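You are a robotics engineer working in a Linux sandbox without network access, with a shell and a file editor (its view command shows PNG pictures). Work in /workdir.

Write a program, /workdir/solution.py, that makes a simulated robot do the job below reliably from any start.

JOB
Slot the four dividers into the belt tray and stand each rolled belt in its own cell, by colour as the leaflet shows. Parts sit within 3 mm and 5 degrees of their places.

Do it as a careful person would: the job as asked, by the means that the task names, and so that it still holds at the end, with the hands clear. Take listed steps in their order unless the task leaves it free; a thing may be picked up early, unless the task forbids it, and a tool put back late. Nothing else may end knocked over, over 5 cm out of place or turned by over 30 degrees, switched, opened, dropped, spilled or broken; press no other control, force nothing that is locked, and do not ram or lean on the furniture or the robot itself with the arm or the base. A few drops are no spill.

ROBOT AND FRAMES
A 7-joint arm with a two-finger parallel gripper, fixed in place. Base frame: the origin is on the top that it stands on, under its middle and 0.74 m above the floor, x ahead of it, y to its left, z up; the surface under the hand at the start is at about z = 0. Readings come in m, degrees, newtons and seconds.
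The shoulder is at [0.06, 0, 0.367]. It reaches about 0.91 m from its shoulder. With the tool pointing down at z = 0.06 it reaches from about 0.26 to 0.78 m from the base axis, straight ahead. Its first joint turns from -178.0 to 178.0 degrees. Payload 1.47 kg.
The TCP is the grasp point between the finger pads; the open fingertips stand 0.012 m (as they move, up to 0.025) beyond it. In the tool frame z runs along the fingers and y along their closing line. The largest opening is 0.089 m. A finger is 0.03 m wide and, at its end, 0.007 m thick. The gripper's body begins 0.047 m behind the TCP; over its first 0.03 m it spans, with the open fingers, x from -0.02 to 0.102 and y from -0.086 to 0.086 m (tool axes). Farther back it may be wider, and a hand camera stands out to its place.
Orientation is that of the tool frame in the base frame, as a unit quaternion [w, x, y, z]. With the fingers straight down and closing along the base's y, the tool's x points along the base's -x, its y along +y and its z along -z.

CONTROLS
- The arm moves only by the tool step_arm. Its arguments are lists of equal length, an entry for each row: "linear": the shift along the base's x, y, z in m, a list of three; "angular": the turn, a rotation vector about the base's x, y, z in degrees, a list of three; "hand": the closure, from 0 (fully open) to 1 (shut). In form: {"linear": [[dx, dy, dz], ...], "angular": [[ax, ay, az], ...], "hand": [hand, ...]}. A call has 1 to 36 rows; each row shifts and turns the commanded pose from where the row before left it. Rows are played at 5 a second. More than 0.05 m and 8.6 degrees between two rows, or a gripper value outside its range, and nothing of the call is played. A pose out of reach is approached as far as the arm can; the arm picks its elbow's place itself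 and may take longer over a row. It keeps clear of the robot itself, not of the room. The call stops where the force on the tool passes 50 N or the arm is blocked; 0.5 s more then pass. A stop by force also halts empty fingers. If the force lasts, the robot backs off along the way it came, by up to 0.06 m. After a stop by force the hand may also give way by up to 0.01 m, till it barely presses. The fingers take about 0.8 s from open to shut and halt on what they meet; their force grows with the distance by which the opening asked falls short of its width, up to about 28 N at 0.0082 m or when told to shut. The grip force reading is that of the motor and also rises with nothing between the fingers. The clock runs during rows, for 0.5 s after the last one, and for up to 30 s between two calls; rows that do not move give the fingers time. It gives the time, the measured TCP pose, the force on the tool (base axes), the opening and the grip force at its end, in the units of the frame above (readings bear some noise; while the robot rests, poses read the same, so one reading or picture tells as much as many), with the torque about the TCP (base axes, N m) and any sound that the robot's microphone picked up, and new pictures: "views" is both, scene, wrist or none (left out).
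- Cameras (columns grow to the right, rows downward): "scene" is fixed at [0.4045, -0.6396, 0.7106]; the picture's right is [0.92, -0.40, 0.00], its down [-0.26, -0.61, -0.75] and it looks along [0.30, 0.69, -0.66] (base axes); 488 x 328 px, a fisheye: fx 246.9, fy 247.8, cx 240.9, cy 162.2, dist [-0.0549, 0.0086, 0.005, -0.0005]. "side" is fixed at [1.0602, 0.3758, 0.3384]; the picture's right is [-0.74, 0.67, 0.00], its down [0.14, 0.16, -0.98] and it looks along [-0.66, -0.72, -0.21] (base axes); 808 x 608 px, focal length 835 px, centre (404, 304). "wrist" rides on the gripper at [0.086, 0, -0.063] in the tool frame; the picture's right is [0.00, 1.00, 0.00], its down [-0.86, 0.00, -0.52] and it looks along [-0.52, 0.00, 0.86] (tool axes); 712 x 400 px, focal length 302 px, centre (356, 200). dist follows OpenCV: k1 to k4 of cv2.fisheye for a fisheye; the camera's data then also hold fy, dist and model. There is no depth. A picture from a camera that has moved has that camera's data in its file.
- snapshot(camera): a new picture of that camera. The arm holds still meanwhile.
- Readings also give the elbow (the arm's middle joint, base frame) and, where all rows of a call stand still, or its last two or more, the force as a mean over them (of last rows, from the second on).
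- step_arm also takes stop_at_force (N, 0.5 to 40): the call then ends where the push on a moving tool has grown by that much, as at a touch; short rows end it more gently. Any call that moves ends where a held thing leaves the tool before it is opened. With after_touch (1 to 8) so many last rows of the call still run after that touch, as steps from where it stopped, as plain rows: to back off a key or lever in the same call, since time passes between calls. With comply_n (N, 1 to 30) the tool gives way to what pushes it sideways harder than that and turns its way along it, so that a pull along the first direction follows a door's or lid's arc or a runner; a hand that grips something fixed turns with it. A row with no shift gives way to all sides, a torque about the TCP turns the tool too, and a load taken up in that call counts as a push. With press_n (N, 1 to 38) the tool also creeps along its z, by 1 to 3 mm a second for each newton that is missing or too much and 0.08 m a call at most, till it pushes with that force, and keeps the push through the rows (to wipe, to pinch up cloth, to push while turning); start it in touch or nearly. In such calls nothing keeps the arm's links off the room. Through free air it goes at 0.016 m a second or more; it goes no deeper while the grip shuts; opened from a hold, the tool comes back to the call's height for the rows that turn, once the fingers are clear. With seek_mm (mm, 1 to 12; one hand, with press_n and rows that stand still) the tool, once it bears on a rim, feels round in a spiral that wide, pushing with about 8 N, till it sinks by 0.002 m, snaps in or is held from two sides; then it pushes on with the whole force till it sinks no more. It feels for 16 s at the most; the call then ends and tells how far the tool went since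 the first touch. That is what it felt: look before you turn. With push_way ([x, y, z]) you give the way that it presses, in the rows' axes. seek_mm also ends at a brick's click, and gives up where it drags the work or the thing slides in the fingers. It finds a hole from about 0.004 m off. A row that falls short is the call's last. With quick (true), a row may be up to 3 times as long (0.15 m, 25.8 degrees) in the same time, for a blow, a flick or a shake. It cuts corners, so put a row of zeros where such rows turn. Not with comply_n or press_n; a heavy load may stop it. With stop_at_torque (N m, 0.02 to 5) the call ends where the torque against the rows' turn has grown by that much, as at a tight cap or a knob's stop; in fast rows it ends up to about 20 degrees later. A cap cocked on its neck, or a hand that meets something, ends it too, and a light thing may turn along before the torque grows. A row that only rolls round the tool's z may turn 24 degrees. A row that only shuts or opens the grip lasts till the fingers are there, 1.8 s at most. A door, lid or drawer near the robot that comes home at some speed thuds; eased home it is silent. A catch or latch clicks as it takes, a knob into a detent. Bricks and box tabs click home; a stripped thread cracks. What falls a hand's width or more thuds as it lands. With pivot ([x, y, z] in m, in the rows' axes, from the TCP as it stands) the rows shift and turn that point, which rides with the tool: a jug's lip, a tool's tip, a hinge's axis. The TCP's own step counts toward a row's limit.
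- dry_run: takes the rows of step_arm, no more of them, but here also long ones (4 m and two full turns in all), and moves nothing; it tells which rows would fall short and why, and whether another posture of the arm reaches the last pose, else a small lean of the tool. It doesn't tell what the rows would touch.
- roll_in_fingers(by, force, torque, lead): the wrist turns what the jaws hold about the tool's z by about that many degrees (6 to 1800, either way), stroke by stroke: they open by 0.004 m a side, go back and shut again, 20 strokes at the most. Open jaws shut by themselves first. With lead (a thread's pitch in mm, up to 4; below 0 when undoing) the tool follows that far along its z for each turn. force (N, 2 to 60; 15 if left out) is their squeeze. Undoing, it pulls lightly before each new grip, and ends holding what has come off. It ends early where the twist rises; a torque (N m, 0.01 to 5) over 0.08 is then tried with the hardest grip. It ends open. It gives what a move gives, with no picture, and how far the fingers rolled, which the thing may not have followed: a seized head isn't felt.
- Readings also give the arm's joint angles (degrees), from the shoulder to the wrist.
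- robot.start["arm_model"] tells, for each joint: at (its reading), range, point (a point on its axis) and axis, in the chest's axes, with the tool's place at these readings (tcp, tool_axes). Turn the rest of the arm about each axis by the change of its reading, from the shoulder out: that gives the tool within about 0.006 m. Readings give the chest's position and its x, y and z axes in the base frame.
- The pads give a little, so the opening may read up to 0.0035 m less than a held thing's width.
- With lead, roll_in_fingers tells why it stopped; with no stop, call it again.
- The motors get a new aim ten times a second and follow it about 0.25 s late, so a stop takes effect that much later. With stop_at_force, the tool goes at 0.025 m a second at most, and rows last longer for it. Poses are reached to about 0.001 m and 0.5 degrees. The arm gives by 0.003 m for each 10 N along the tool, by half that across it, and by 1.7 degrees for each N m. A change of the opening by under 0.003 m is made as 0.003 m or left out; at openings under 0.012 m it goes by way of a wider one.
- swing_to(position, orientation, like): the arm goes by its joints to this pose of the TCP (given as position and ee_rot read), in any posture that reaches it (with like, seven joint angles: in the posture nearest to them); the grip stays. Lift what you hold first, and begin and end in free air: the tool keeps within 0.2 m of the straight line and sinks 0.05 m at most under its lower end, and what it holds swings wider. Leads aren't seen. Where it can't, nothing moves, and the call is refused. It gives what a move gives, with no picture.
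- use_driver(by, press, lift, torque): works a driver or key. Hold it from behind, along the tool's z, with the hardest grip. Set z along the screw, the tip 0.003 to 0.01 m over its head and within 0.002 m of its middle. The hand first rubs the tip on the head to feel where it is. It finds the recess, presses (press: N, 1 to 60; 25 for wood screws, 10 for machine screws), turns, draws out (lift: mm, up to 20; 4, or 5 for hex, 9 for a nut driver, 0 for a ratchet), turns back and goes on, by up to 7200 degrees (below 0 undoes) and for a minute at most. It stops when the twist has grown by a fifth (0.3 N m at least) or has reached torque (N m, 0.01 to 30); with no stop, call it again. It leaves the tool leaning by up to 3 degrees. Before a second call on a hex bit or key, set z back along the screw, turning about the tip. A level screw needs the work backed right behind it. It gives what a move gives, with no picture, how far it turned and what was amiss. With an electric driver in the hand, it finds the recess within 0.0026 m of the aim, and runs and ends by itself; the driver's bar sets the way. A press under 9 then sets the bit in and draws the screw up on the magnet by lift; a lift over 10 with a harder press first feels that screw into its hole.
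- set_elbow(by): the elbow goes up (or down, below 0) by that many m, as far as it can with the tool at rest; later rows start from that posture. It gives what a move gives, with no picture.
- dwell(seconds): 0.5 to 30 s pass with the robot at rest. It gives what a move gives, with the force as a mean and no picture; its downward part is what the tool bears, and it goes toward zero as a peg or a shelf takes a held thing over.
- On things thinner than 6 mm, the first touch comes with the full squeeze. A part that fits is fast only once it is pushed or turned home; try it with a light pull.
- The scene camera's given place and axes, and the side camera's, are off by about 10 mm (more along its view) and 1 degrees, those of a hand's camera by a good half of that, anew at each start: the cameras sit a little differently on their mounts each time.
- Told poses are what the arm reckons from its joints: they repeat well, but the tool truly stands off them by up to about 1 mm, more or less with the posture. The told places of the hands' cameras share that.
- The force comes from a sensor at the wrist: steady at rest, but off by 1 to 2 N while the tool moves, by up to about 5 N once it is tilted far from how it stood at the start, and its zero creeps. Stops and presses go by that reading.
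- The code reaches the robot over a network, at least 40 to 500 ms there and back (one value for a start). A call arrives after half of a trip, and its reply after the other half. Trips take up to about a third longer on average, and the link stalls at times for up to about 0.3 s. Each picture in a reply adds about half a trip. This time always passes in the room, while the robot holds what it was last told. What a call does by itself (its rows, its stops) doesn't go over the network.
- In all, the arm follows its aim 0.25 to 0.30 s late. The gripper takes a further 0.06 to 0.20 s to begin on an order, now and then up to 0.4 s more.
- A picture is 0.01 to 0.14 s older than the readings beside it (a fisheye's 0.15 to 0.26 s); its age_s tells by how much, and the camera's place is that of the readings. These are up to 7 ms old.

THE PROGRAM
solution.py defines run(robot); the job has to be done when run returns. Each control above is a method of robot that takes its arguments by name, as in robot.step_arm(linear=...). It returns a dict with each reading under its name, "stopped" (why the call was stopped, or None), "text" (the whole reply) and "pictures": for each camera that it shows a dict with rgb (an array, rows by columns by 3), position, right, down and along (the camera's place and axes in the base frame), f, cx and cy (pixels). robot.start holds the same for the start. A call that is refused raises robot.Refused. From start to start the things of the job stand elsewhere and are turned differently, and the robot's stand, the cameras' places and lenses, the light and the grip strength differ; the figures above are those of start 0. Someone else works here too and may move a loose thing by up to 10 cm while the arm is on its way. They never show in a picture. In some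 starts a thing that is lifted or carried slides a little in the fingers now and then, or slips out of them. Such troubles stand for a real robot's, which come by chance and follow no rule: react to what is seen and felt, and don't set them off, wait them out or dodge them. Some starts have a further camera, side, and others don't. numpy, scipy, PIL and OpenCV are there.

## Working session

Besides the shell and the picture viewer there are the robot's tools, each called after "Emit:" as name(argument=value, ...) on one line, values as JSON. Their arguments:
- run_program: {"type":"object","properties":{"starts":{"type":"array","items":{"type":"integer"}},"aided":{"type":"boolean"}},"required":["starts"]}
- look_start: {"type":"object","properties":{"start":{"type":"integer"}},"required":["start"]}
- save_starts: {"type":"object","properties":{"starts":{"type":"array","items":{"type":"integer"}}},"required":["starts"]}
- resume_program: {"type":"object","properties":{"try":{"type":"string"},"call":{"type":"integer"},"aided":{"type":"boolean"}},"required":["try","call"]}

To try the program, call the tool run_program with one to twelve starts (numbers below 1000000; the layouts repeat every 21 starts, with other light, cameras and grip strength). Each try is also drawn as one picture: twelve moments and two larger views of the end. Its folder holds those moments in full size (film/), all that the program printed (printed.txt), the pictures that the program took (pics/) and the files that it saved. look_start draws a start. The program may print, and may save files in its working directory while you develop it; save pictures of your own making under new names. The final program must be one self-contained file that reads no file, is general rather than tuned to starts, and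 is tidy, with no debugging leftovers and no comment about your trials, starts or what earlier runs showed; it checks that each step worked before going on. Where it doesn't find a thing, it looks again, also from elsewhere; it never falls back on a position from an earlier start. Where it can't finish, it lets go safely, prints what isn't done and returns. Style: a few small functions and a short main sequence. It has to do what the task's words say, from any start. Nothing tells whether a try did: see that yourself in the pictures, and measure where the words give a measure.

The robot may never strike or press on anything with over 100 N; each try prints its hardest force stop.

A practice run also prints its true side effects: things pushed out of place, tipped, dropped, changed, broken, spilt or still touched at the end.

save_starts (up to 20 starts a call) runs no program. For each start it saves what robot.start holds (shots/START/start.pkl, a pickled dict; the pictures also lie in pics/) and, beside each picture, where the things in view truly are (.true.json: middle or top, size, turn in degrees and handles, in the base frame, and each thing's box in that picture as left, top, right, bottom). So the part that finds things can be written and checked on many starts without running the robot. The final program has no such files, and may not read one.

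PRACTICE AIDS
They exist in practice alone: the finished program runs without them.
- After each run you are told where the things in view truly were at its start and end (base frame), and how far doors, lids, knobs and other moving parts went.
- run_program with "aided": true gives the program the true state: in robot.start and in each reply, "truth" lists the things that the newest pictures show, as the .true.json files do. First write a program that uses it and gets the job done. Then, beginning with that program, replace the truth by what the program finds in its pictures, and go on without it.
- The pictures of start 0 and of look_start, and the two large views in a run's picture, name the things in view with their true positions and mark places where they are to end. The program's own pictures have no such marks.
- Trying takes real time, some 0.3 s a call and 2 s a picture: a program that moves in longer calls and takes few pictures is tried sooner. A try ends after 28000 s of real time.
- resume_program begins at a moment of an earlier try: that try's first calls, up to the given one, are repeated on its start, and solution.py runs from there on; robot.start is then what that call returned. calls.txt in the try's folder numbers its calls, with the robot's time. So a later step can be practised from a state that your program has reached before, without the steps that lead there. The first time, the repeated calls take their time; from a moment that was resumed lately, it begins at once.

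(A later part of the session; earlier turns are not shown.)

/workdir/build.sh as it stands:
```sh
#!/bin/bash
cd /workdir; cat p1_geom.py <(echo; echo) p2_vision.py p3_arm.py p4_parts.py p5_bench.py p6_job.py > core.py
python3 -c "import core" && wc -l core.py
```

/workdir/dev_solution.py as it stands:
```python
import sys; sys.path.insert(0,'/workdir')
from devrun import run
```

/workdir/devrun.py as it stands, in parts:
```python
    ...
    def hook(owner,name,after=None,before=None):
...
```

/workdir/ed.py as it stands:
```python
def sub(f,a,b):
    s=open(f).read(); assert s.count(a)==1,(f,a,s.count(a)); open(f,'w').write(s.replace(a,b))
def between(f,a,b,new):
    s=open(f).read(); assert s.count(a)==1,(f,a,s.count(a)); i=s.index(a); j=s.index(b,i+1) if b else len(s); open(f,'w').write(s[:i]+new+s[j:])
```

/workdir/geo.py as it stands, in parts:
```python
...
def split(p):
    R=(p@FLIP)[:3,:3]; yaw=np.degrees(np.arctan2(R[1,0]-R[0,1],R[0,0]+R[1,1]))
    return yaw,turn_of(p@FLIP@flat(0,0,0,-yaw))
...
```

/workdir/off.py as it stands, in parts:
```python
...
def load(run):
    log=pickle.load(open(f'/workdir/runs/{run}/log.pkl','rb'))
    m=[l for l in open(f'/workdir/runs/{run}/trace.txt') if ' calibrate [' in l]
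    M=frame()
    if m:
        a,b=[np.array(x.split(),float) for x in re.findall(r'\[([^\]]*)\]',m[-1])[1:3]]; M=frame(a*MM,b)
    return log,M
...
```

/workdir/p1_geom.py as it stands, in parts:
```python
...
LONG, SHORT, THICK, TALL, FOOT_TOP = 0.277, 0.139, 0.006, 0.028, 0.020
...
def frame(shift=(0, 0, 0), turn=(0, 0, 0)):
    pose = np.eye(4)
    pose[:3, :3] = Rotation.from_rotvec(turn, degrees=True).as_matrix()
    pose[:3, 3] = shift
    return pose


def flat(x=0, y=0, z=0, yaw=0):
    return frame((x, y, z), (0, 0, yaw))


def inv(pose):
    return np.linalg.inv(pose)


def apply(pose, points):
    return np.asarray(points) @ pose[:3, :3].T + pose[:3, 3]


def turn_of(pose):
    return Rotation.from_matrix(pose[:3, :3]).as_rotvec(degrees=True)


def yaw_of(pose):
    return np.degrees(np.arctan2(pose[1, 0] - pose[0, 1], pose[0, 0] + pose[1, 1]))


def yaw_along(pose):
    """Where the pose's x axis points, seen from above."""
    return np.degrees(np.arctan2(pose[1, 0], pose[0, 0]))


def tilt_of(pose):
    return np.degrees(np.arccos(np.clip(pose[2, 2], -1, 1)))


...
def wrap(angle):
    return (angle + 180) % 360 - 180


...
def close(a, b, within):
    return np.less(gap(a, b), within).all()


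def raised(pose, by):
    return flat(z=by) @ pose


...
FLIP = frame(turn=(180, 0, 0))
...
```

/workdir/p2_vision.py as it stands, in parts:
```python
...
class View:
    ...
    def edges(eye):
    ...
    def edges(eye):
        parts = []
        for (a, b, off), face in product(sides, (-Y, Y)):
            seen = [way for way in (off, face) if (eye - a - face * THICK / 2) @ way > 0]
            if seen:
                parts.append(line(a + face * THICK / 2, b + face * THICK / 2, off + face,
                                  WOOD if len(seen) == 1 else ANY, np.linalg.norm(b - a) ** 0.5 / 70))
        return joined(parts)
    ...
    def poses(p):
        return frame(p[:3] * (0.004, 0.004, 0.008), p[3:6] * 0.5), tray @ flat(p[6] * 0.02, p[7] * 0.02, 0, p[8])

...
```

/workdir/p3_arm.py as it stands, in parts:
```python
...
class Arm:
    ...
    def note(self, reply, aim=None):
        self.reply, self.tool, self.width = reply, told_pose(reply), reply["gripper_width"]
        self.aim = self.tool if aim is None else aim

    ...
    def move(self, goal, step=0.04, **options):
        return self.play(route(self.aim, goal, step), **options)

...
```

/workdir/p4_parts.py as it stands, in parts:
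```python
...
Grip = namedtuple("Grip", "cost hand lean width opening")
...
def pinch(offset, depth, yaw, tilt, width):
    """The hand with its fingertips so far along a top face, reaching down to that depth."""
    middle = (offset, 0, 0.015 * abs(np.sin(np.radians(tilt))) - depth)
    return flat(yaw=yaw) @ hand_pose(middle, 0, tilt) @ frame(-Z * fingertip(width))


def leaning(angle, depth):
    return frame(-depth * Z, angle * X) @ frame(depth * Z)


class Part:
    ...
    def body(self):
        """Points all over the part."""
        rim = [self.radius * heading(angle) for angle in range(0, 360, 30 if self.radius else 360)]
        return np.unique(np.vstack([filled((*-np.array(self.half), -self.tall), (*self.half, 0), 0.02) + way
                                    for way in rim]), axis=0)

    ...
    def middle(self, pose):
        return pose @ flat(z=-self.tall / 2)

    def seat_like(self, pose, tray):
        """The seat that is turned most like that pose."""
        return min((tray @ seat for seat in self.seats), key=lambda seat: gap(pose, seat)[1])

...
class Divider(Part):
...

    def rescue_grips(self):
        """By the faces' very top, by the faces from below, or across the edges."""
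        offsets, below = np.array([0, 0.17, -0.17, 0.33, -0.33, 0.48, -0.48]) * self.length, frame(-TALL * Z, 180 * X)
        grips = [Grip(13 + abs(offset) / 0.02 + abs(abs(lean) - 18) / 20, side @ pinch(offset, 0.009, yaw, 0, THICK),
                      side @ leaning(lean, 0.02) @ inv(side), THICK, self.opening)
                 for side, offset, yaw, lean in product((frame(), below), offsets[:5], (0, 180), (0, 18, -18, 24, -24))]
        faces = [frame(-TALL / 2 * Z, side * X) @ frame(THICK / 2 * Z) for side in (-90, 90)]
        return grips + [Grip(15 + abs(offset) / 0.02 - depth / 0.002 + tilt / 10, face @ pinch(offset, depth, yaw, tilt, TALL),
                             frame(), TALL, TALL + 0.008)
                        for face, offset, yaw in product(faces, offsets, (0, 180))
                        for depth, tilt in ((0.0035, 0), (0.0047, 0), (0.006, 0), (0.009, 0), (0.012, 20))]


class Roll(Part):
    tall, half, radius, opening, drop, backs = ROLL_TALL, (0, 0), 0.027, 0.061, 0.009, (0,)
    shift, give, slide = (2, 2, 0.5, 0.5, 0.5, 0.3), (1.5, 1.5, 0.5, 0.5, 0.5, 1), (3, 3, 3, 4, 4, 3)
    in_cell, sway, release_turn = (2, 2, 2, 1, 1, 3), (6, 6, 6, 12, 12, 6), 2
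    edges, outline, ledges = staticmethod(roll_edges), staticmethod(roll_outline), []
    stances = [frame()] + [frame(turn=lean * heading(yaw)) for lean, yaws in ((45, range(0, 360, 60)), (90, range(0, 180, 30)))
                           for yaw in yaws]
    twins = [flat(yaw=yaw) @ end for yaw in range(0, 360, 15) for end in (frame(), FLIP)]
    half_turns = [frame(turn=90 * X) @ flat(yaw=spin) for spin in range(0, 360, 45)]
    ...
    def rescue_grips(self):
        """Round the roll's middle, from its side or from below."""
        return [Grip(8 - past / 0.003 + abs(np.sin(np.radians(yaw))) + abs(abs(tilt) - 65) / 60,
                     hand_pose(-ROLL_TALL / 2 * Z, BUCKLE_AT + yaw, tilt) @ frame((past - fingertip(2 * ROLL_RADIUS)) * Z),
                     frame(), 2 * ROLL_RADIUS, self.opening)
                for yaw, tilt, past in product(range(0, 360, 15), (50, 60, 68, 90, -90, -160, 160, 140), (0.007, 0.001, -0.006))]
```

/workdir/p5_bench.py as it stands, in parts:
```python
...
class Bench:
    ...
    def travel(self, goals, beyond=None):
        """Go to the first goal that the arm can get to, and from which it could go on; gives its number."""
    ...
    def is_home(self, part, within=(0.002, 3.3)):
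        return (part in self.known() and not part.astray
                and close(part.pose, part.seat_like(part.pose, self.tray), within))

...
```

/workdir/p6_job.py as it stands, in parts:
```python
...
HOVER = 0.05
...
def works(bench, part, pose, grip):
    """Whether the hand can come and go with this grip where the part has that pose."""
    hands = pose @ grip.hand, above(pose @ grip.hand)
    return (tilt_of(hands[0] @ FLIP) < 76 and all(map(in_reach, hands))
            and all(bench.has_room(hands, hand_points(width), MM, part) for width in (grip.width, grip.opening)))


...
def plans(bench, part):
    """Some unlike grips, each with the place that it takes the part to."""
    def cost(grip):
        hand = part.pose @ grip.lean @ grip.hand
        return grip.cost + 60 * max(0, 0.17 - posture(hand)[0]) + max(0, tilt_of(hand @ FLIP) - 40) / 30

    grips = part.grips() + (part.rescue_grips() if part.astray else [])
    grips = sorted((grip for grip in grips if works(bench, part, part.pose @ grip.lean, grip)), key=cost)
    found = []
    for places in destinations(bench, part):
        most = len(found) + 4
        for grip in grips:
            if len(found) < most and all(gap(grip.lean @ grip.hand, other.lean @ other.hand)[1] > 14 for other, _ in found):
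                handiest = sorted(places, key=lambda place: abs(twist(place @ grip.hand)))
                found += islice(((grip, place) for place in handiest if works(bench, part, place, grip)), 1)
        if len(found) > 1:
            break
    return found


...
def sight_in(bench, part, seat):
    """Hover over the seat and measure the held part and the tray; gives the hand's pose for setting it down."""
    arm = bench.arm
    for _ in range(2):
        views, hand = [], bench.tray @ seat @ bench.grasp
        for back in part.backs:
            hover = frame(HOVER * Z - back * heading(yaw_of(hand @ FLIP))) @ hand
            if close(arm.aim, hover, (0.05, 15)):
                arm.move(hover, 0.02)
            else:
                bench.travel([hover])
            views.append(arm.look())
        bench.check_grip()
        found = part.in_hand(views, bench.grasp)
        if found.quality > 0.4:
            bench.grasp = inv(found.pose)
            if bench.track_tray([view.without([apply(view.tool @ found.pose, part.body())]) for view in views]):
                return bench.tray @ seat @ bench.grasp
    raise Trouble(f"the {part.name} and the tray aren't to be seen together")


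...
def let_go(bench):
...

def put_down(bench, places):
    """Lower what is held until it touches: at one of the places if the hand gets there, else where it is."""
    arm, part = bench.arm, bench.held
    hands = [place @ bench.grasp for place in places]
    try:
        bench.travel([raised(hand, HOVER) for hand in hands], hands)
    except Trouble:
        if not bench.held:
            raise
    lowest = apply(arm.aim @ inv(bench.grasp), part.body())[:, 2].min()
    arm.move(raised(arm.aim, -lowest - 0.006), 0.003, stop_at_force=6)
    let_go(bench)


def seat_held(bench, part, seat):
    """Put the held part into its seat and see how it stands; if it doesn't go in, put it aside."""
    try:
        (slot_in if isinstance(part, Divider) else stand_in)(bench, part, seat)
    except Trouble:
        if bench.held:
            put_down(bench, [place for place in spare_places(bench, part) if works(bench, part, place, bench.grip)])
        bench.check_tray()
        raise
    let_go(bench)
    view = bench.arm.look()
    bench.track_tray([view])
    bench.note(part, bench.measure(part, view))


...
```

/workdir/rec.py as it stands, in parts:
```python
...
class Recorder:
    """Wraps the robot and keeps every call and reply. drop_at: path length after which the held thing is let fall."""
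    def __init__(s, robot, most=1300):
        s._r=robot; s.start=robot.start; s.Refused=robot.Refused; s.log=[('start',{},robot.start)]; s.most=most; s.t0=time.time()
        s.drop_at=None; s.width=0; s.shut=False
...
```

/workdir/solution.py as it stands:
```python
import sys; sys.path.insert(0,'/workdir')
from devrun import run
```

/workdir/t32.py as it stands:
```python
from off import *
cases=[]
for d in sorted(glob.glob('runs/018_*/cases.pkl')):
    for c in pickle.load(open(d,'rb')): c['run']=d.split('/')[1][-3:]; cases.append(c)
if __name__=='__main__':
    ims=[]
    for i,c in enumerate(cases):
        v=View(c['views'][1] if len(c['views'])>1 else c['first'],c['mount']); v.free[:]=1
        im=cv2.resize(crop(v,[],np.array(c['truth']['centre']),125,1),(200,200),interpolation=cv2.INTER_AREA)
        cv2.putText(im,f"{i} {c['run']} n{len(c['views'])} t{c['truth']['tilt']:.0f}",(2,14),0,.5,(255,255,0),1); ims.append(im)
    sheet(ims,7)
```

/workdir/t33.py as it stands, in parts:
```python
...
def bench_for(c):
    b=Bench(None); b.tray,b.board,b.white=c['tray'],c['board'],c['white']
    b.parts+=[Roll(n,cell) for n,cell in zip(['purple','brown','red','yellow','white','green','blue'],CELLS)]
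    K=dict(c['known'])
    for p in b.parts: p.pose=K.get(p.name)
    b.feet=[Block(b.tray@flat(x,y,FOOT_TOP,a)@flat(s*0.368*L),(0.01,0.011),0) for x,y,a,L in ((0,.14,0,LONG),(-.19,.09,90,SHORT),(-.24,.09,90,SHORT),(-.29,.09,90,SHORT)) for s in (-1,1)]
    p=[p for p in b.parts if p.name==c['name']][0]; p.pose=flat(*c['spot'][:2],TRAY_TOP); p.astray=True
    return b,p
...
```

```bash
cd /workdir && python3 - <<'EOF'
from ed import *
sub('p6_job.py','hover = frame(HOVER * Z - back','hover = frame((HOVER + part.drop) * Z - back')
between('p6_job.py','def put_down(','def seat_held(','''def put_down(bench, places):
    """Lower what is held until it touches, at one of the places if the hand gets there, else where it came from."""
    arm, part = bench.arm, bench.held
    hands = [place @ bench.grasp for place in places[:5] + [part.pose]]
    with suppress(Trouble):
        bench.travel([raised(hand, 0.03) for hand in hands], hands)
    if bench.held:
        lowest = apply(arm.aim @ inv(bench.grasp), part.body())[:, 2].min()
        arm.move(raised(arm.aim, -lowest - 0.006), 0.002, stop_at_force=6)
        let_go(bench)


''')
EOF
./build.sh
cat > hooks.py <<'EOF'
B=C.Bench
hook(B,'find_tray',lambda v,b:say('find_tray',P(b.tray)))
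hook(B,'calibrate',lambda v,b:say('calibrate',P(b.tray),b.arm.mount[:3,3]*1000,C.turn_of(b.arm.mount)))
hook(B,'read_leaflet',lambda v,b,*a:say('leaflet',rel(b.board),[p.name[:3] for p in b.parts[4:]]))
hook(B,'take_stock',lambda v,b,*a:say('stock',*[p.name[:3]+('-' if p.pose is None else str((C.apply(C.inv(b.tray),p.pose[:3,3])[:2]*1000).astype(int))) for p in b.parts]))
hook(B,'measure',lambda v,b,p,*a:say('  measure',p.name,rel(v),'q%.2f'%S['q']))
hook(B,'track_tray',lambda v,b,*a:say('  tray',v,P(b.tray),'q%.2f'%S['q']))
hook(B,'travel',lambda v,b,*a:v and say('  travel took option',v))
hook(C,'fit',lambda v,*a:S.update(q=v.quality))
hook(C,'best_of',lambda v,*a:S.update(q=v.quality))
hook(C,'put_home',None,lambda b,p:say('== PART',p.name,'astray'*p.astray))
def _state(b,tag):
    import copy
    a=b.arm; b.arm=None; parts=b.parts; b.parts=[]
    d=dict(b.__dict__,parts=[(p.name,p.pose,p.astray) for p in parts],held=None,mount=a.mount); b.arm=a; b.parts=parts
    S.setdefault('states',{})[len(r.log)-1]=d; pickle.dump(S['states'],open('states.pkl','wb'))
def _g(v,b,p):
    _state(b,'plans')
    say('  plans',len(v),*['(%.1f w%.0f %s l%.0f -> %s)'%(g.cost,g.width*1000,H(g.hand),C.tilt_of(g.lean),rel(pl)) for g,pl in v[:2 if p.astray else 1]])
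hook(C,'plans',_g)
hook(C.Arm,'unwind',lambda v,a,w:say('  unwind',a.reply['joint angles']))
hook(C,'pick_up',lambda v,b,p:say('  picked w',b.arm.width,b.arm.reply['ft_force'],b.arm.reply['joint angles']))
def _h(v,p,view,grasp):
    d=grasp@v.pose; say('  in_hand d',d[:3,3]*1000,C.turn_of(d),'q%.2f'%v.quality)
hook(C.Part,'in_hand',_h)
hook(C.Arm,'settle',lambda v,a,g:say('  settle',(a.tool-g)[:3,3]*1000))
def _p(v,a,poses,**k):
    if not v or 'stop_at_force' in k: say('    play',v,k.get('stop_at_force',''),'dz %.1f'%((a.tool-poses[-1])[2,3]*1000),a.reply['ft_force'],a.reply['ft_torque'],(a.reply['stopped'] or '')[:50] or ('' if v else 'SHORT'))
hook(C.Arm,'play',_p)
hook(C,'sight_in'); hook(C,'slot_in'); hook(C,'stand_in'); hook(B,'locate'); hook(B,'look_from')
def _i(v,b,parts):
    for p in parts:
        if p.pose is None: say('  inspect',p.name,'NONE'); continue
        d=C.inv(p.seat_like(p.pose,b.tray))@p.pose
        say('  inspect',p.name,d[:3,3]*1000,C.turn_of(d),'ok' if b.is_home(p) else 'OFF')
hook(C,'inspect',_i)
hook(C,'put_home')
def _n(v,p,view,guess):
    if sys._getframe(2).f_code.co_name=='pick_up': d=C.inv(guess)@v.pose; say('  hover d',d[:3,3]*1000,C.turn_of(d),'q%.2f'%v.quality)
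hook(C.Part,'near',_n)
hook(C,'put_down',None,lambda b,pl:say('  PUT DOWN',len(pl),*[rel(q) for q in pl[:1]]))
hook(B,'check_grip')
def _truth(b,p,at):
    key='long' if 'long' in p.name else 'short' if 'short' in p.name else p.colour
    ts=[t for x in r.log[-12:] for t in x[2].get('truth',[]) if key in t['name']]
    if not ts: return ''
    t=min(ts[::-1],key=lambda t:np.linalg.norm(t['centre']-at))
    return 'TRUE d%s tilt %s yaw %.0f'%(((at-t['centre'])*1000).round(1),t['tilt'],C.wrap(t['yaw']-C.yaw_of(b.tray)))
hook(B,'sight',lambda v,b,p,view:say('  sight',rel(v[1]) if v else None),lambda b,p,v:_state(b,'sight'))
hook(B,'pin_down',lambda v,b,p,views,m:say('  PIN',v,len(views),rel(p.pose),'astray'*p.astray,'q%.2f'%S['q'],_truth(b,p,p.middle(p.pose)[:3,3]) if v else ''))
EOF
cat > exp_rec.py <<'EOF'
# dev hook: let some parts fall on their way
import os
start=int(os.getcwd().split('start')[-1]); rng=np.random.default_rng(start); put0=C.put_home
odds={0:(1,0.35,0.1),1:(0,0.7,0.15),2:(0,0,0.55)}[start%3]
def put(b,p):
    if not hasattr(p,'tried') and p.pose is not None and rng.random()<odds[0 if 'long' in p.name else 1 if 'short' in p.name else 2]:
        total=np.linalg.norm((p.pose-b.tray@p.seats[0])[:2,3])+0.06
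        r.drop_at=rng.uniform(0.04,0.9*total); say('  WILL DROP after',round(r.drop_at,3),'of',round(total,3))
    p.tried=1
    try: put0(b,p)
    finally: r.drop_at=None
C.put_home=put
EOF
sed -i 's/most=1300/most=2200/; s/>2400/>4500/' rec.py
cat > t38.py <<'EOF'
from t33 import *
F=pickle.load(open('found.pkl','rb'))
def one(i):
    c=cases[i]; b,p=bench_for(c); b.note(p,F[i]); t0=time.process_time(); o=plans(b,p)
    r=lambda q:'[%.0f %.0f %.0f y%.0f t%.0f]'%(*((inv(b.tray)@q)[:3,3]*1000),yaw_along(inv(b.tray)@q),tilt_of(q))
    s=f'{i} {p.name[:8]} {r(p.pose)} n{len(o)} '
    for step in range(3):
        if not o: break
        g,pl=o[0]; s+=' | c%.1f w%.0f ht%.0f>%.0f %s'%(g.cost,g.width*1000,tilt_of(p.pose@g.lean@g.hand@FLIP),tilt_of(pl@g.hand@FLIP),r(pl))
        if close(pl,p.seat_like(pl,b.tray),(0.015,1)): s+=' SEAT'; break
        b.note(p,pl); o=plans(b,p); s+=' n%d'%len(o)
    return s+' cpu %.0f'%(time.process_time()-t0)
if __name__=='__main__':
    for s in Pool(2).map(one,[i for i in F if F[i] is not None and i not in (6,21)],1): print(s)
EOF
time OMP_NUM_THREADS=1 python3 t38.py
```

```text
1447 core.py
0 long div [2 96 14 y-180 t92] n2  | c12.7 w28 ht2>0 [0 -86 48 y-180 t90] n4 | c13.0 w6 ht72>0 [-0 0 45 y180 t0] SEAT cpu 1
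1 left sho [-190 94 40 y91 t1] n4  | c0.0 w6 ht15>15 [-69 0 45 y90 t0] SEAT cpu 2
2 middle s [-189 95 41 y91 t0] n4  | c0.0 w6 ht15>15 [0 0 45 y90 t0] SEAT cpu 2
3 right sh [-190 94 40 y91 t1] n4  | c0.0 w6 ht15>15 [69 0 45 y90 t0] SEAT cpu 2
4 left sho [-140 37 74 y90 t0] n4  | c0.0 w6 ht15>15 [-69 -0 45 y90 t0] SEAT cpu 2
5 middle s [-108 36 48 y91 t88] n4  | c13.0 w6 ht70>0 [-100 -166 28 y-180 t0] n4 | c0.0 w6 ht15>15 [-0 -0 45 y90 t0] SEAT cpu 1
7 long div [-0 134 39 y-180 t16] n4  | c0.0 w6 ht22>15 [0 0 45 y180 t0] SEAT cpu 1
8 left sho [-113 49 74 y-158 t1] n4  | c0.0 w6 ht15>15 [-69 0 45 y90 t0] SEAT cpu 2
10 right sh [-199 63 24 y-90 t66] n0  cpu 1
11 long div [-0 133 39 y-180 t16] n4  | c0.0 w6 ht21>15 [0 0 45 y180 t0] SEAT cpu 2
12 left sho [-100 21 49 y-96 t90] n3  | c12.7 w28 ht0>0 [-34 -86 48 y-180 t90] n3 | c14.2 w6 ht72>0 [-69 0 45 y90 t0] SEAT cpu 1
13 middle s [-101 21 50 y84 t87] n3  | c12.7 w28 ht3>0 [-34 -86 48 y0 t90] n3 | c14.2 w6 ht72>0 [0 0 45 y-90 t0] SEAT cpu 1
14 right sh [-56 2 67 y-97 t33] n4  | c1.5 w6 ht33>0 [69 0 45 y-90 t0] SEAT cpu 1
15 left sho [-157 42 40 y-91 t0] n0  cpu 1
16 middle s [-49 -3 49 y93 t88] n4  | c14.2 w6 ht70>0 [-0 -0 45 y-90 t0] SEAT cpu 1
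17 purple b [205 44 45 y-52 t0] n4  | c0.0 w47 ht0>0 [-104 34 61 y-61 t0] SEAT cpu 2
18 brown be [-189 -45 46 y-134 t1] n4  | c0.3 w47 ht1>0 [-35 34 61 y-61 t0] SEAT cpu 1
19 red belt [187 121 45 y-77 t0] n4  | c0.0 w47 ht0>0 [34 34 61 y-61 t0] SEAT cpu 1
20 yellow b [195 -18 46 y-71 t1] n4  | c0.3 w47 ht1>0 [103 34 61 y-61 t0] SEAT cpu 1
22 blue bel [-207 -171 25 y1 t90] n4  | c2.2 w47 ht70>20 [101 -166 35 y90 t0] n4 | c2.9 w47 ht0>0 [-34 -34 61 y-61 t0] SEAT cpu 2
23 purple b [-44 52 42 y-146 t90] n2  | c11.3 w47 ht3>4 [1 102 38 y0 t90] n3 | c8.6 w47 ht22>68 [2 -166 35 y-180 t0] n4 | c0.0 w47 ht0>0 [-104 35 61 y-61 t0] SEAT cpu 18
26 yellow b [214 6 11 y-127 t180] n4  | c9.5 w47 ht20>70 [-98 -166 27 y45 t90] n5 | c10.6 w47 ht22>68 [2 -166 35 y90 t0] n4 | c0.0 w47 ht0>0 [103 35 61 y-61 t0] SEAT cpu 51
29 blue bel [-213 -42 10 y-135 t179] n4  | c7.2 w47 ht40>50 [211 104 37 y90 t90] n3 | c6.0 w47 ht30>60 [-98 -166 35 y0 t0] n4 | c0.0 w47 ht0>0 [-34 -34 61 y-61 t0] SEAT cpu 25
real	1m8.444s
user	2m4.883s
sys	0m0.179s
```

```bash
cd /workdir && python3 - <<'EOF'
from ed import *
between('p4_parts.py','''    def rescue_grips(self):
        """By the faces''','class Roll(','''    def rescue_grips(self):
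        """By the very rim of the faces, at the top or the bottom, or across the edges."""
        def grip(cost, side, offset, yaw, depth, tilt, lean, pivot, width, opening):
            return Grip(cost + abs(offset) / 0.02, side @ pinch(offset, depth, yaw, tilt, width),
                        side @ leaning(lean, pivot) @ inv(side), width, opening)

        ways = list(product(self.length * np.array([0, 0.17, -0.17, 0.33, -0.33, 0.45, -0.45]), (0, 180)))
        rims, faces = (frame(), frame(-TALL * Z) @ FLIP), [leaning(side, TALL / 2) for side in (-90, 90)]
        pinches = [(0.0035, 0, 0), (0.0047, 0, 0), (0.012, 20, 0), *product((0.006, 0.009), (0,), (0, 12, -12)),
                   *product((0.009,), (0,), (24, -24))]
        return ([grip(13 + abs(abs(lean) - 18) / 10, rim, *way, 0.009, 0, lean, 0.02, THICK, self.opening)
                 for rim, way, lean in product(rims, ways, (0, 18, -18, 24, -24))]
                + [grip(15 - depth / 0.002 + tilt / 10 + abs(lean) / 4, face @ flat(z=(THICK - TALL) / 2), *way,
                        depth, tilt, lean, THICK / 2, TALL, TALL + 0.008)
                   for face, way, (depth, tilt, lean) in product(faces, ways, pinches)])


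''')
sub('p6_job.py','''    grips = part.grips() + (part.rescue_grips() if part.astray else [])
    grips = sorted((grip for grip in grips if works(bench, part, part.pose @ grip.lean, grip)), key=cost)
    found = []
''','''    def usable(grips):
        return sorted((grip for grip in grips if works(bench, part, part.pose @ grip.lean, grip)), key=cost)

    grips, found = usable(part.grips()), []
    if part.astray or not grips:
        grips += usable(part.rescue_grips())
''')
EOF
./build.sh; time OMP_NUM_THREADS=1 python3 t38.py | cut -c1-200 | head -17
```

```text
1454 core.py
0 long div [2 96 14 y-180 t92] n2  | c12.7 w28 ht2>0 [0 -86 48 y-180 t90] n5 | c13.0 w6 ht72>0 [-0 0 45 y180 t0] SEAT cpu 2
1 left sho [-190 94 40 y91 t1] n4  | c0.0 w6 ht15>15 [-69 0 45 y90 t0] SEAT cpu 2
2 middle s [-189 95 41 y91 t0] n4  | c0.0 w6 ht15>15 [0 0 45 y90 t0] SEAT cpu 2
3 right sh [-190 94 40 y91 t1] n4  | c0.0 w6 ht15>15 [69 0 45 y90 t0] SEAT cpu 2
4 left sho [-140 37 74 y90 t0] n4  | c0.0 w6 ht15>15 [-69 -0 45 y90 t0] SEAT cpu 2
5 middle s [-108 36 48 y91 t88] n2  | c13.0 w6 ht70>0 [-100 -166 28 y-180 t0] n4 | c0.0 w6 ht15>15 [-0 -0 45 y90 t0] SEAT cpu 2
7 long div [-0 134 39 y-180 t16] n4  | c0.0 w6 ht22>15 [0 0 45 y180 t0] SEAT cpu 1
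8 left sho [-113 49 74 y-158 t1] n4  | c0.0 w6 ht15>15 [-69 0 45 y90 t0] SEAT cpu 2
10 right sh [-199 63 24 y-90 t66] n2  | c17.7 w28 ht0>0 [35 -86 48 y180 t90] n2 | c14.2 w6 ht72>0 [69 0 45 y90 t0] SEAT cpu 2
11 long div [-0 133 39 y-180 t16] n4  | c0.0 w6 ht21>15 [0 0 45 y180 t0] SEAT cpu 2
12 left sho [-100 21 49 y-96 t90] n5  | c16.7 w6 ht66>0 [-200 -165 28 y-0 t0] n4 | c0.0 w6 ht15>15 [-69 0 45 y-90 t0] SEAT cpu 2
13 middle s [-101 21 50 y84 t87] n5  | c16.1 w6 ht69>0 [-200 -165 28 y180 t0] n4 | c0.0 w6 ht15>15 [0 0 45 y90 t0] SEAT cpu 2
14 right sh [-56 2 67 y-97 t33] n4  | c1.5 w6 ht33>0 [69 0 45 y-90 t0] SEAT cpu 1
15 left sho [-157 42 40 y-91 t0] n2  | c14.8 w6 ht24>0 [-69 -0 45 y90 t0] SEAT cpu 2
16 middle s [-49 -3 49 y93 t88] n5  | c14.2 w6 ht70>0 [-0 -0 45 y-90 t0] SEAT cpu 1
17 purple b [205 44 45 y-52 t0] n4  | c0.0 w47 ht0>0 [-104 34 61 y-61 t0] SEAT cpu 2
18 brown be [-189 -45 46 y-134 t1] n4  | c0.3 w47 ht1>0 [-35 34 61 y-61 t0] SEAT cpu 1
real	1m7.488s
user	2m5.580s
sys	0m0.116s
```

```bash
cd /workdir && echo exp_rec.py > extra.txt && cp dev_solution.py solution.py
```

```text
(no output)
```

Emit:
run_program(starts=[399,400,401,402,403,404], aided=true)

```text
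start 399: the program ran to its end; ended at 318 s after 200 calls; force stops 0; side effects: none; picture: runs/019_start399/film.png
truly, at the start (base frame, m): long divider middle [0.42, -0.395, 0.025], turned 180.0 degrees; short divider middle [0.61, -0.345, 0.025], turned -90.0 degrees; short divider middle [0.66, -0.345, 0.025], turned -90.0 degrees; short divider middle [0.71, -0.345, 0.025], turned -90.0 degrees; purple belt roll middle [0.215, -0.288, 0.029], turned 120.0 degrees; brown belt roll middle [0.715, -0.181, 0.029], turned 24.0 degrees; red belt roll middle [0.238, -0.387, 0.029], turned -169.0 degrees; yellow belt roll middle [0.181, -0.198, 0.029], turned 97.0 degrees; blue belt roll middle [0.611, -0.168, 0.029], turned -173.0 degrees; green belt roll middle [0.105, -0.299, 0.029], turned 130.0 degrees; white belt roll middle [0.135, -0.398, 0.029], turned -110.0 degrees; belt tray middle [0.42, -0.255, 0.028], turned 180.0 degrees; belt board middle [0.42, -0.29, 0.01], turned 180.0 degrees
truly, at the end (base frame, m): long divider middle [0.401, -0.336, 0.025], turned -180.0 degrees; short divider middle [0.61, -0.345, 0.025], turned -90.0 degrees; short divider middle [0.66, -0.345, 0.025], turned -90.0 degrees; short divider middle [0.71, -0.345, 0.025], turned -90.0 degrees; purple belt roll middle [0.215, -0.288, 0.029], turned 120.0 degrees; brown belt roll middle [0.715, -0.181, 0.029], turned 24.0 degrees; red belt roll middle [0.238, -0.387, 0.029], turned -169.0 degrees; yellow belt roll middle [0.181, -0.198, 0.029], turned 97.0 degrees; blue belt roll middle [0.611, -0.168, 0.029], turned -173.0 degrees; green belt roll middle [0.105, -0.299, 0.029], turned 130.0 degrees; white belt roll middle [0.135, -0.398, 0.029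], turned -110.0 degrees; belt tray middle [0.42, -0.255, 0.028], turned 180.0 degrees; belt board middle [0.42, -0.29, 0.01], turned 180.0 degrees; leaflet middle [0.42, -0.535, 0.133], turned 180.0 degrees
Going on, as the long divider slipped out.
Going on, as the hand can't get there.
Going on, as the hand can't get there.
Going on, as the hand can't get there.
Going on, as the hand can't get there.
Going on, as the hand can't get there.
Going on, as the hand can't get there.
Going on, as the hand can't get there.
Going on, as the hand can't get there.
Going on, as the hand can't get there.
Going on, as the hand can't get there.
Going on, as the hand can't get there.
Going on, as the hand can't get there.
Going on, as the hand can't get there.
Going on, as the hand can't get there.
Going on, as the hand can't get there.
Going on, as the hand can't get there.
Going on, as the hand can't get there.
Going on, as the hand can't get there.
Going on, as the hand can't get there.
Going on, as the hand can't get there.
Going on, as the hand can't get there.
Going on, as the hand can't get there.
Going on, as the hand can't get there.
Not done: long divider, left short divider, middle short divider, right short divider, purple belt, brown belt, red belt, yellow belt, white belt, green belt, blue belt.

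start 400: the program ran to its end; ended at 1037 s after 592 calls; force stops 0; side effects: none; picture: runs/019_start400/film.png
truly, at the start (base frame, m): long divider middle [0.395, 0.37, 0.025], turned -90.0 degrees; short divider middle [0.345, 0.56, 0.025], turned 0.0 degrees; short divider middle [0.345, 0.61, 0.025], turned 0.0 degrees; short divider middle [0.345, 0.66, 0.025], turned 0.0 degrees; purple belt roll middle [0.282, 0.159, 0.029], turned 121.0 degrees; brown belt roll middle [0.208, 0.654, 0.029], turned -125.0 degrees; red belt roll middle [0.373, 0.155, 0.029], turned 177.0 degrees; yellow belt roll middle [0.198, 0.131, 0.029], turned -173.0 degrees; blue belt roll middle [0.171, 0.569, 0.029], turned -2.0 degrees; green belt roll middle [0.267, 0.07, 0.029], turned -173.0 degrees; white belt roll middle [0.378, 0.085, 0.029], turned -168.0 degrees; leaflet middle [0.535, 0.37, 0.133], turned -90.0 degrees; belt board middle [0.29, 0.37, 0.01], turned -90.0 degrees
truly, at the end (base frame, m): long divider middle [0.227, 0.357, 0.031], turned -101.0 degrees; short divider middle [0.24, 0.424, 0.031], turned -11.0 degrees; short divider middle [0.227, 0.357, 0.031], turned -11.0 degrees; short divider middle [0.214, 0.289, 0.031], turned -11.0 degrees; purple belt roll middle [0.277, 0.452, 0.035], turned -161.0 degrees; brown belt roll middle [0.265, 0.385, 0.035], turned -164.0 degrees; red belt roll middle [0.253, 0.317, 0.035], turned -161.0 degrees; yellow belt roll middle [0.24, 0.249, 0.035], turned -161.0 degrees; blue belt roll middle [0.21, 0.465, 0.035], turned -161.0 degrees; green belt roll middle [0.197, 0.397, 0.035], turned -161.0 degrees; white belt roll middle [0.185, 0.33, 0.035], turned -161.0 degrees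; belt tray middle [0.226, 0.357, 0.028], turned -101.0 degrees; belt board middle [0.29, 0.37, 0.01], turned -90.0 degrees; leaflet middle [0.535, 0.37, 0.133], turned -90.0 degrees
Going on, as the left short divider slipped out.
Going on, as the middle short divider slipped out.
Going on, as the right short divider slipped out.
Going on, as the right short divider isn't in its place yet.
Going on, as the right short divider and the tray aren't to be seen together.
Going on, as the white belt slipped out.
Going on, as the green belt slipped out.

start 401: the program ran to its end; ended at 1119 s after 583 calls; force stops 0; side effects: none; picture: runs/019_start401/film.png
truly, at the start (base frame, m): long divider middle [0.42, -0.395, 0.025], turned 180.0 degrees; short divider middle [0.61, -0.345, 0.025], turned -90.0 degrees; short divider middle [0.66, -0.345, 0.025], turned -90.0 degrees; short divider middle [0.71, -0.345, 0.025], turned -90.0 degrees; purple belt roll middle [0.215, -0.288, 0.029], turned 120.0 degrees; brown belt roll middle [0.721, -0.132, 0.025], turned -77.0 degrees; red belt roll middle [0.22, -0.378, 0.029], turned 114.0 degrees; yellow belt roll middle [0.181, -0.198, 0.029], turned 97.0 degrees; blue belt roll middle [0.619, -0.203, 0.029], turned 132.0 degrees; green belt roll middle [0.103, -0.248, 0.029], turned 97.0 degrees; white belt roll middle [0.147, -0.367, 0.029], turned -103.0 degrees; belt tray middle [0.42, -0.255, 0.028], turned 180.0 degrees; belt board middle [0.42, -0.29, 0.01], turned 180.0 degrees; leaflet middle [0.471, -0.536, 0.133], turned -180.0 degrees
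truly, at the end (base frame, m): long divider middle [0.421, -0.256, 0.031], turned -180.0 degrees; short divider middle [0.49, -0.255, 0.031], turned 90.0 degrees; short divider middle [0.421, -0.256, 0.031], turned -90.0 degrees; short divider middle [0.352, -0.256, 0.031], turned -90.0 degrees; purple belt roll middle [0.524, -0.288, 0.035], turned 121.0 degrees; brown belt roll middle [0.456, -0.288, 0.035], turned 117.0 degrees; red belt roll middle [0.386, -0.288, 0.035], turned 120.0 degrees; yellow belt roll middle [0.318, -0.288, 0.035], turned 118.0 degrees; blue belt roll middle [0.524, -0.219, 0.035], turned 120.0 degrees; green belt roll middle [0.455, -0.22, 0.035], turned 120.0 degrees; white belt roll middle [0.387, -0.219, 0.035], turned 120.0 degrees; belt tray middle [0.42, -0.256, 0.028], turned -180.0 degrees; belt board middle [0.42, -0.29, 0.01], turned 180.0 degrees; leaflet middle [0.471, -0.536, 0.133], turned -180.0 degrees
Going on, as the left short divider slipped out.
Going on, as the red belt slipped out.
Going on, as the red belt isn't in its place yet.
Going on, as the red belt isn't in its place yet.
Going on, as the white belt slipped out.
Going on, as the hand can't get there.
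Going on, as the yellow belt slipped out.

start 402: the program ran to its end; ended at 1046 s after 508 calls; force stops 0; side effects: none; picture: runs/019_start402/film.png
truly, at the start (base frame, m): long divider middle [0.576, 0.018, 0.025], turned -135.0 degrees; short divider middle [0.675, 0.188, 0.025], turned -45.0 degrees; short divider middle [0.711, 0.223, 0.025], turned -45.0 degrees; short divider middle [0.746, 0.258, 0.025], turned -45.0 degrees; purple belt roll middle [0.356, -0.052, 0.029], turned 165.0 degrees; brown belt roll middle [0.601, 0.409, 0.026], turned -124.0 degrees; red belt roll middle [0.423, -0.112, 0.029], turned 159.0 degrees; yellow belt roll middle [0.268, -0.012, 0.029], turned 142.0 degrees; blue belt roll middle [0.581, 0.295, 0.029], turned 177.0 degrees; green belt roll middle [0.295, -0.112, 0.029], turned -175.0 degrees; white belt roll middle [0.366, -0.208, 0.029], turned -92.0 degrees; leaflet middle [0.675, -0.081, 0.133], turned -135.0 degrees; belt tray middle [0.477, 0.117, 0.028], turned -135.0 degrees; belt board middle [0.502, 0.092, 0.01], turned -135.0 degrees
truly, at the end (base frame, m): long divider middle [0.477, 0.117, 0.031], turned -135.0 degrees; short divider middle [0.526, 0.166, 0.031], turned -45.0 degrees; short divider middle [0.478, 0.117, 0.031], turned 135.0 degrees; short divider middle [0.429, 0.068, 0.031], turned 135.0 degrees; purple belt roll middle [0.574, 0.167, 0.035], turned 162.0 degrees; brown belt roll middle [0.526, 0.118, 0.035], turned 167.0 degrees; red belt roll middle [0.476, 0.07, 0.035], turned 164.0 degrees; yellow belt roll middle [0.428, 0.021, 0.035], turned 165.0 degrees; blue belt roll middle [0.525, 0.216, 0.035], turned 164.0 degrees; green belt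 roll middle [0.477, 0.167, 0.035], turned 166.0 degrees; white belt roll middle [0.427, 0.119, 0.035], turned 164.0 degrees; belt tray middle [0.477, 0.117, 0.028], turned -135.0 degrees; belt board middle [0.502, 0.092, 0.01], turned -135.0 degrees; leaflet middle [0.675, -0.081, 0.133], turned -135.0 degrees
Going on, as the long divider slipped out.
Going on, as the left short divider slipped out.
Going on, as the left short divider isn't in its place yet.
Going on, as the right short divider slipped out.
Going on, as the right short divider isn't in its place yet.
Going on, as the purple belt isn't in its place yet.

start 403: the program ran to its end; ended at 1183 s after 555 calls; force stops 0; side effects: none; picture: runs/019_start403/film.png
truly, at the start (base frame, m): long divider middle [0.395, 0.42, 0.025], turned -90.0 degrees; short divider middle [0.345, 0.61, 0.025], turned 0.0 degrees; short divider middle [0.345, 0.66, 0.025], turned 0.0 degrees; short divider middle [0.345, 0.71, 0.025], turned 0.0 degrees; purple belt roll middle [0.306, 0.216, 0.029], turned 132.0 degrees; brown belt roll middle [0.2, 0.729, 0.029], turned -179.0 degrees; red belt roll middle [0.39, 0.237, 0.029], turned 97.0 degrees; yellow belt roll middle [0.198, 0.181, 0.029], turned -173.0 degrees; blue belt roll middle [0.136, 0.616, 0.026], turned 28.0 degrees; green belt roll middle [0.288, 0.129, 0.029], turned -130.0 degrees; white belt roll middle [0.378, 0.135, 0.029], turned -168.0 degrees; belt tray middle [0.255, 0.42, 0.028], turned -90.0 degrees; belt board middle [0.29, 0.42, 0.01], turned -90.0 degrees; leaflet middle [0.543, 0.416, 0.133], turned -92.0 degrees
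truly, at the end (base frame, m): long divider middle [0.254, 0.42, 0.031], turned -90.0 degrees; short divider middle [0.254, 0.489, 0.031], turned 0.0 degrees; short divider middle [0.254, 0.42, 0.031], turned 180.0 degrees; short divider middle [0.254, 0.351, 0.031], turned -180.0 degrees; purple belt roll middle [0.287, 0.523, 0.035], turned -152.0 degrees; brown belt roll middle [0.287, 0.454, 0.035], turned -153.0 degrees; red belt roll middle [0.286, 0.386, 0.035], turned -151.0 degrees; yellow belt roll middle [0.287, 0.317, 0.035], turned -151.0 degrees; blue belt roll middle [0.218, 0.524, 0.035], turned -153.0 degrees; green belt roll middle [0.219, 0.455, 0.035], turned -152.0 degrees; white belt roll middle [0.218, 0.386, 0.035], turned -151.0 degrees; belt tray middle [0.254, 0.42, 0.028], turned -90.0 degrees; belt board middle [0.29, 0.42, 0.01], turned -90.0 degrees; leaflet middle [0.543, 0.416, 0.133], turned -92.0 degrees
Going on, as the middle short divider slipped out.
Going on, as the middle short divider isn't in its place yet.
Going on, as the right short divider slipped out.
Going on, as the right short divider isn't in its place yet.
Going on, as the red belt slipped out.
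Going on, as the blue belt isn't in its place yet.

start 404: the program ran to its end; ended at 1456 s after 831 calls; force stops 0; side effects: none; picture: runs/019_start404/film.png
truly, at the start (base frame, m): long divider middle [0.395, 0.42, 0.025], turned -90.0 degrees; short divider middle [0.345, 0.61, 0.025], turned 0.0 degrees; short divider middle [0.345, 0.66, 0.025], turned 0.0 degrees; short divider middle [0.345, 0.71, 0.025], turned 0.0 degrees; purple belt roll middle [0.282, 0.2, 0.029], turned 32.0 degrees; brown belt roll middle [0.196, 0.713, 0.029], turned -22.0 degrees; red belt roll middle [0.396, 0.211, 0.029], turned 92.0 degrees; yellow belt roll middle [0.198, 0.181, 0.029], turned -173.0 degrees; blue belt roll middle [0.154, 0.628, 0.029], turned 98.0 degrees; green belt roll middle [0.275, 0.114, 0.029], turned 52.0 degrees; white belt roll middle [0.368, 0.11, 0.029], turned -104.0 degrees; leaflet middle [0.539, 0.414, 0.133], turned -89.0 degrees; belt board middle [0.29, 0.42, 0.01], turned -90.0 degrees; belt tray middle [0.255, 0.42, 0.028], turned -90.0 degrees
truly, at the end (base frame, m): long divider middle [0.257, 0.42, 0.031], turned -90.0 degrees; short divider middle [0.256, 0.489, 0.031], turned 0.0 degrees; short divider middle [0.256, 0.42, 0.031], turned 0.0 degrees; short divider middle [0.257, 0.351, 0.031], turned 0.0 degrees; purple belt roll middle [0.289, 0.524, 0.035], turned -152.0 degrees; brown belt roll middle [0.289, 0.455, 0.035], turned -153.0 degrees; red belt roll middle [0.29, 0.386, 0.035], turned -150.0 degrees; yellow belt roll middle [0.29, 0.317, 0.035], turned -153.0 degrees; blue belt roll middle [0.22, 0.523, 0.035], turned -151.0 degrees; green belt roll middle [0.22, 0.454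, 0.035], turned -153.0 degrees; white belt roll middle [0.22, 0.386, 0.035], turned -150.0 degrees; belt tray middle [0.256, 0.42, 0.028], turned -90.0 degrees; belt board middle [0.29, 0.42, 0.01], turned -90.0 degrees; leaflet middle [0.539, 0.414, 0.133], turned -89.0 degrees
Going on, as the middle short divider slipped out.
Going on, as the right short divider doesn't go in.
Going on, as the purple belt slipped out.
Going on, as the purple belt isn't in its place yet.
Going on, as the purple belt isn't in its place yet.
Going on, as the fingers missed the purple belt.
Going on, as the brown belt slipped out.
Going on, as the brown belt slipped out.
Going on, as the brown belt slipped out.
Going on, as the red belt slipped out.
Going on, as the yellow belt slipped out.
Going on, as the blue belt slipped out.
Going on, as the blue belt isn't in its place yet.
Going on, as the blue belt isn't in its place yet.
Going on, as the hand can't get there.
Going on, as the hand can't get there.
Going on, as the hand can't get there.
Going on, as the hand can't get there.
Going on, as the hand can't get there.
Going on, as the hand can't get there.
```

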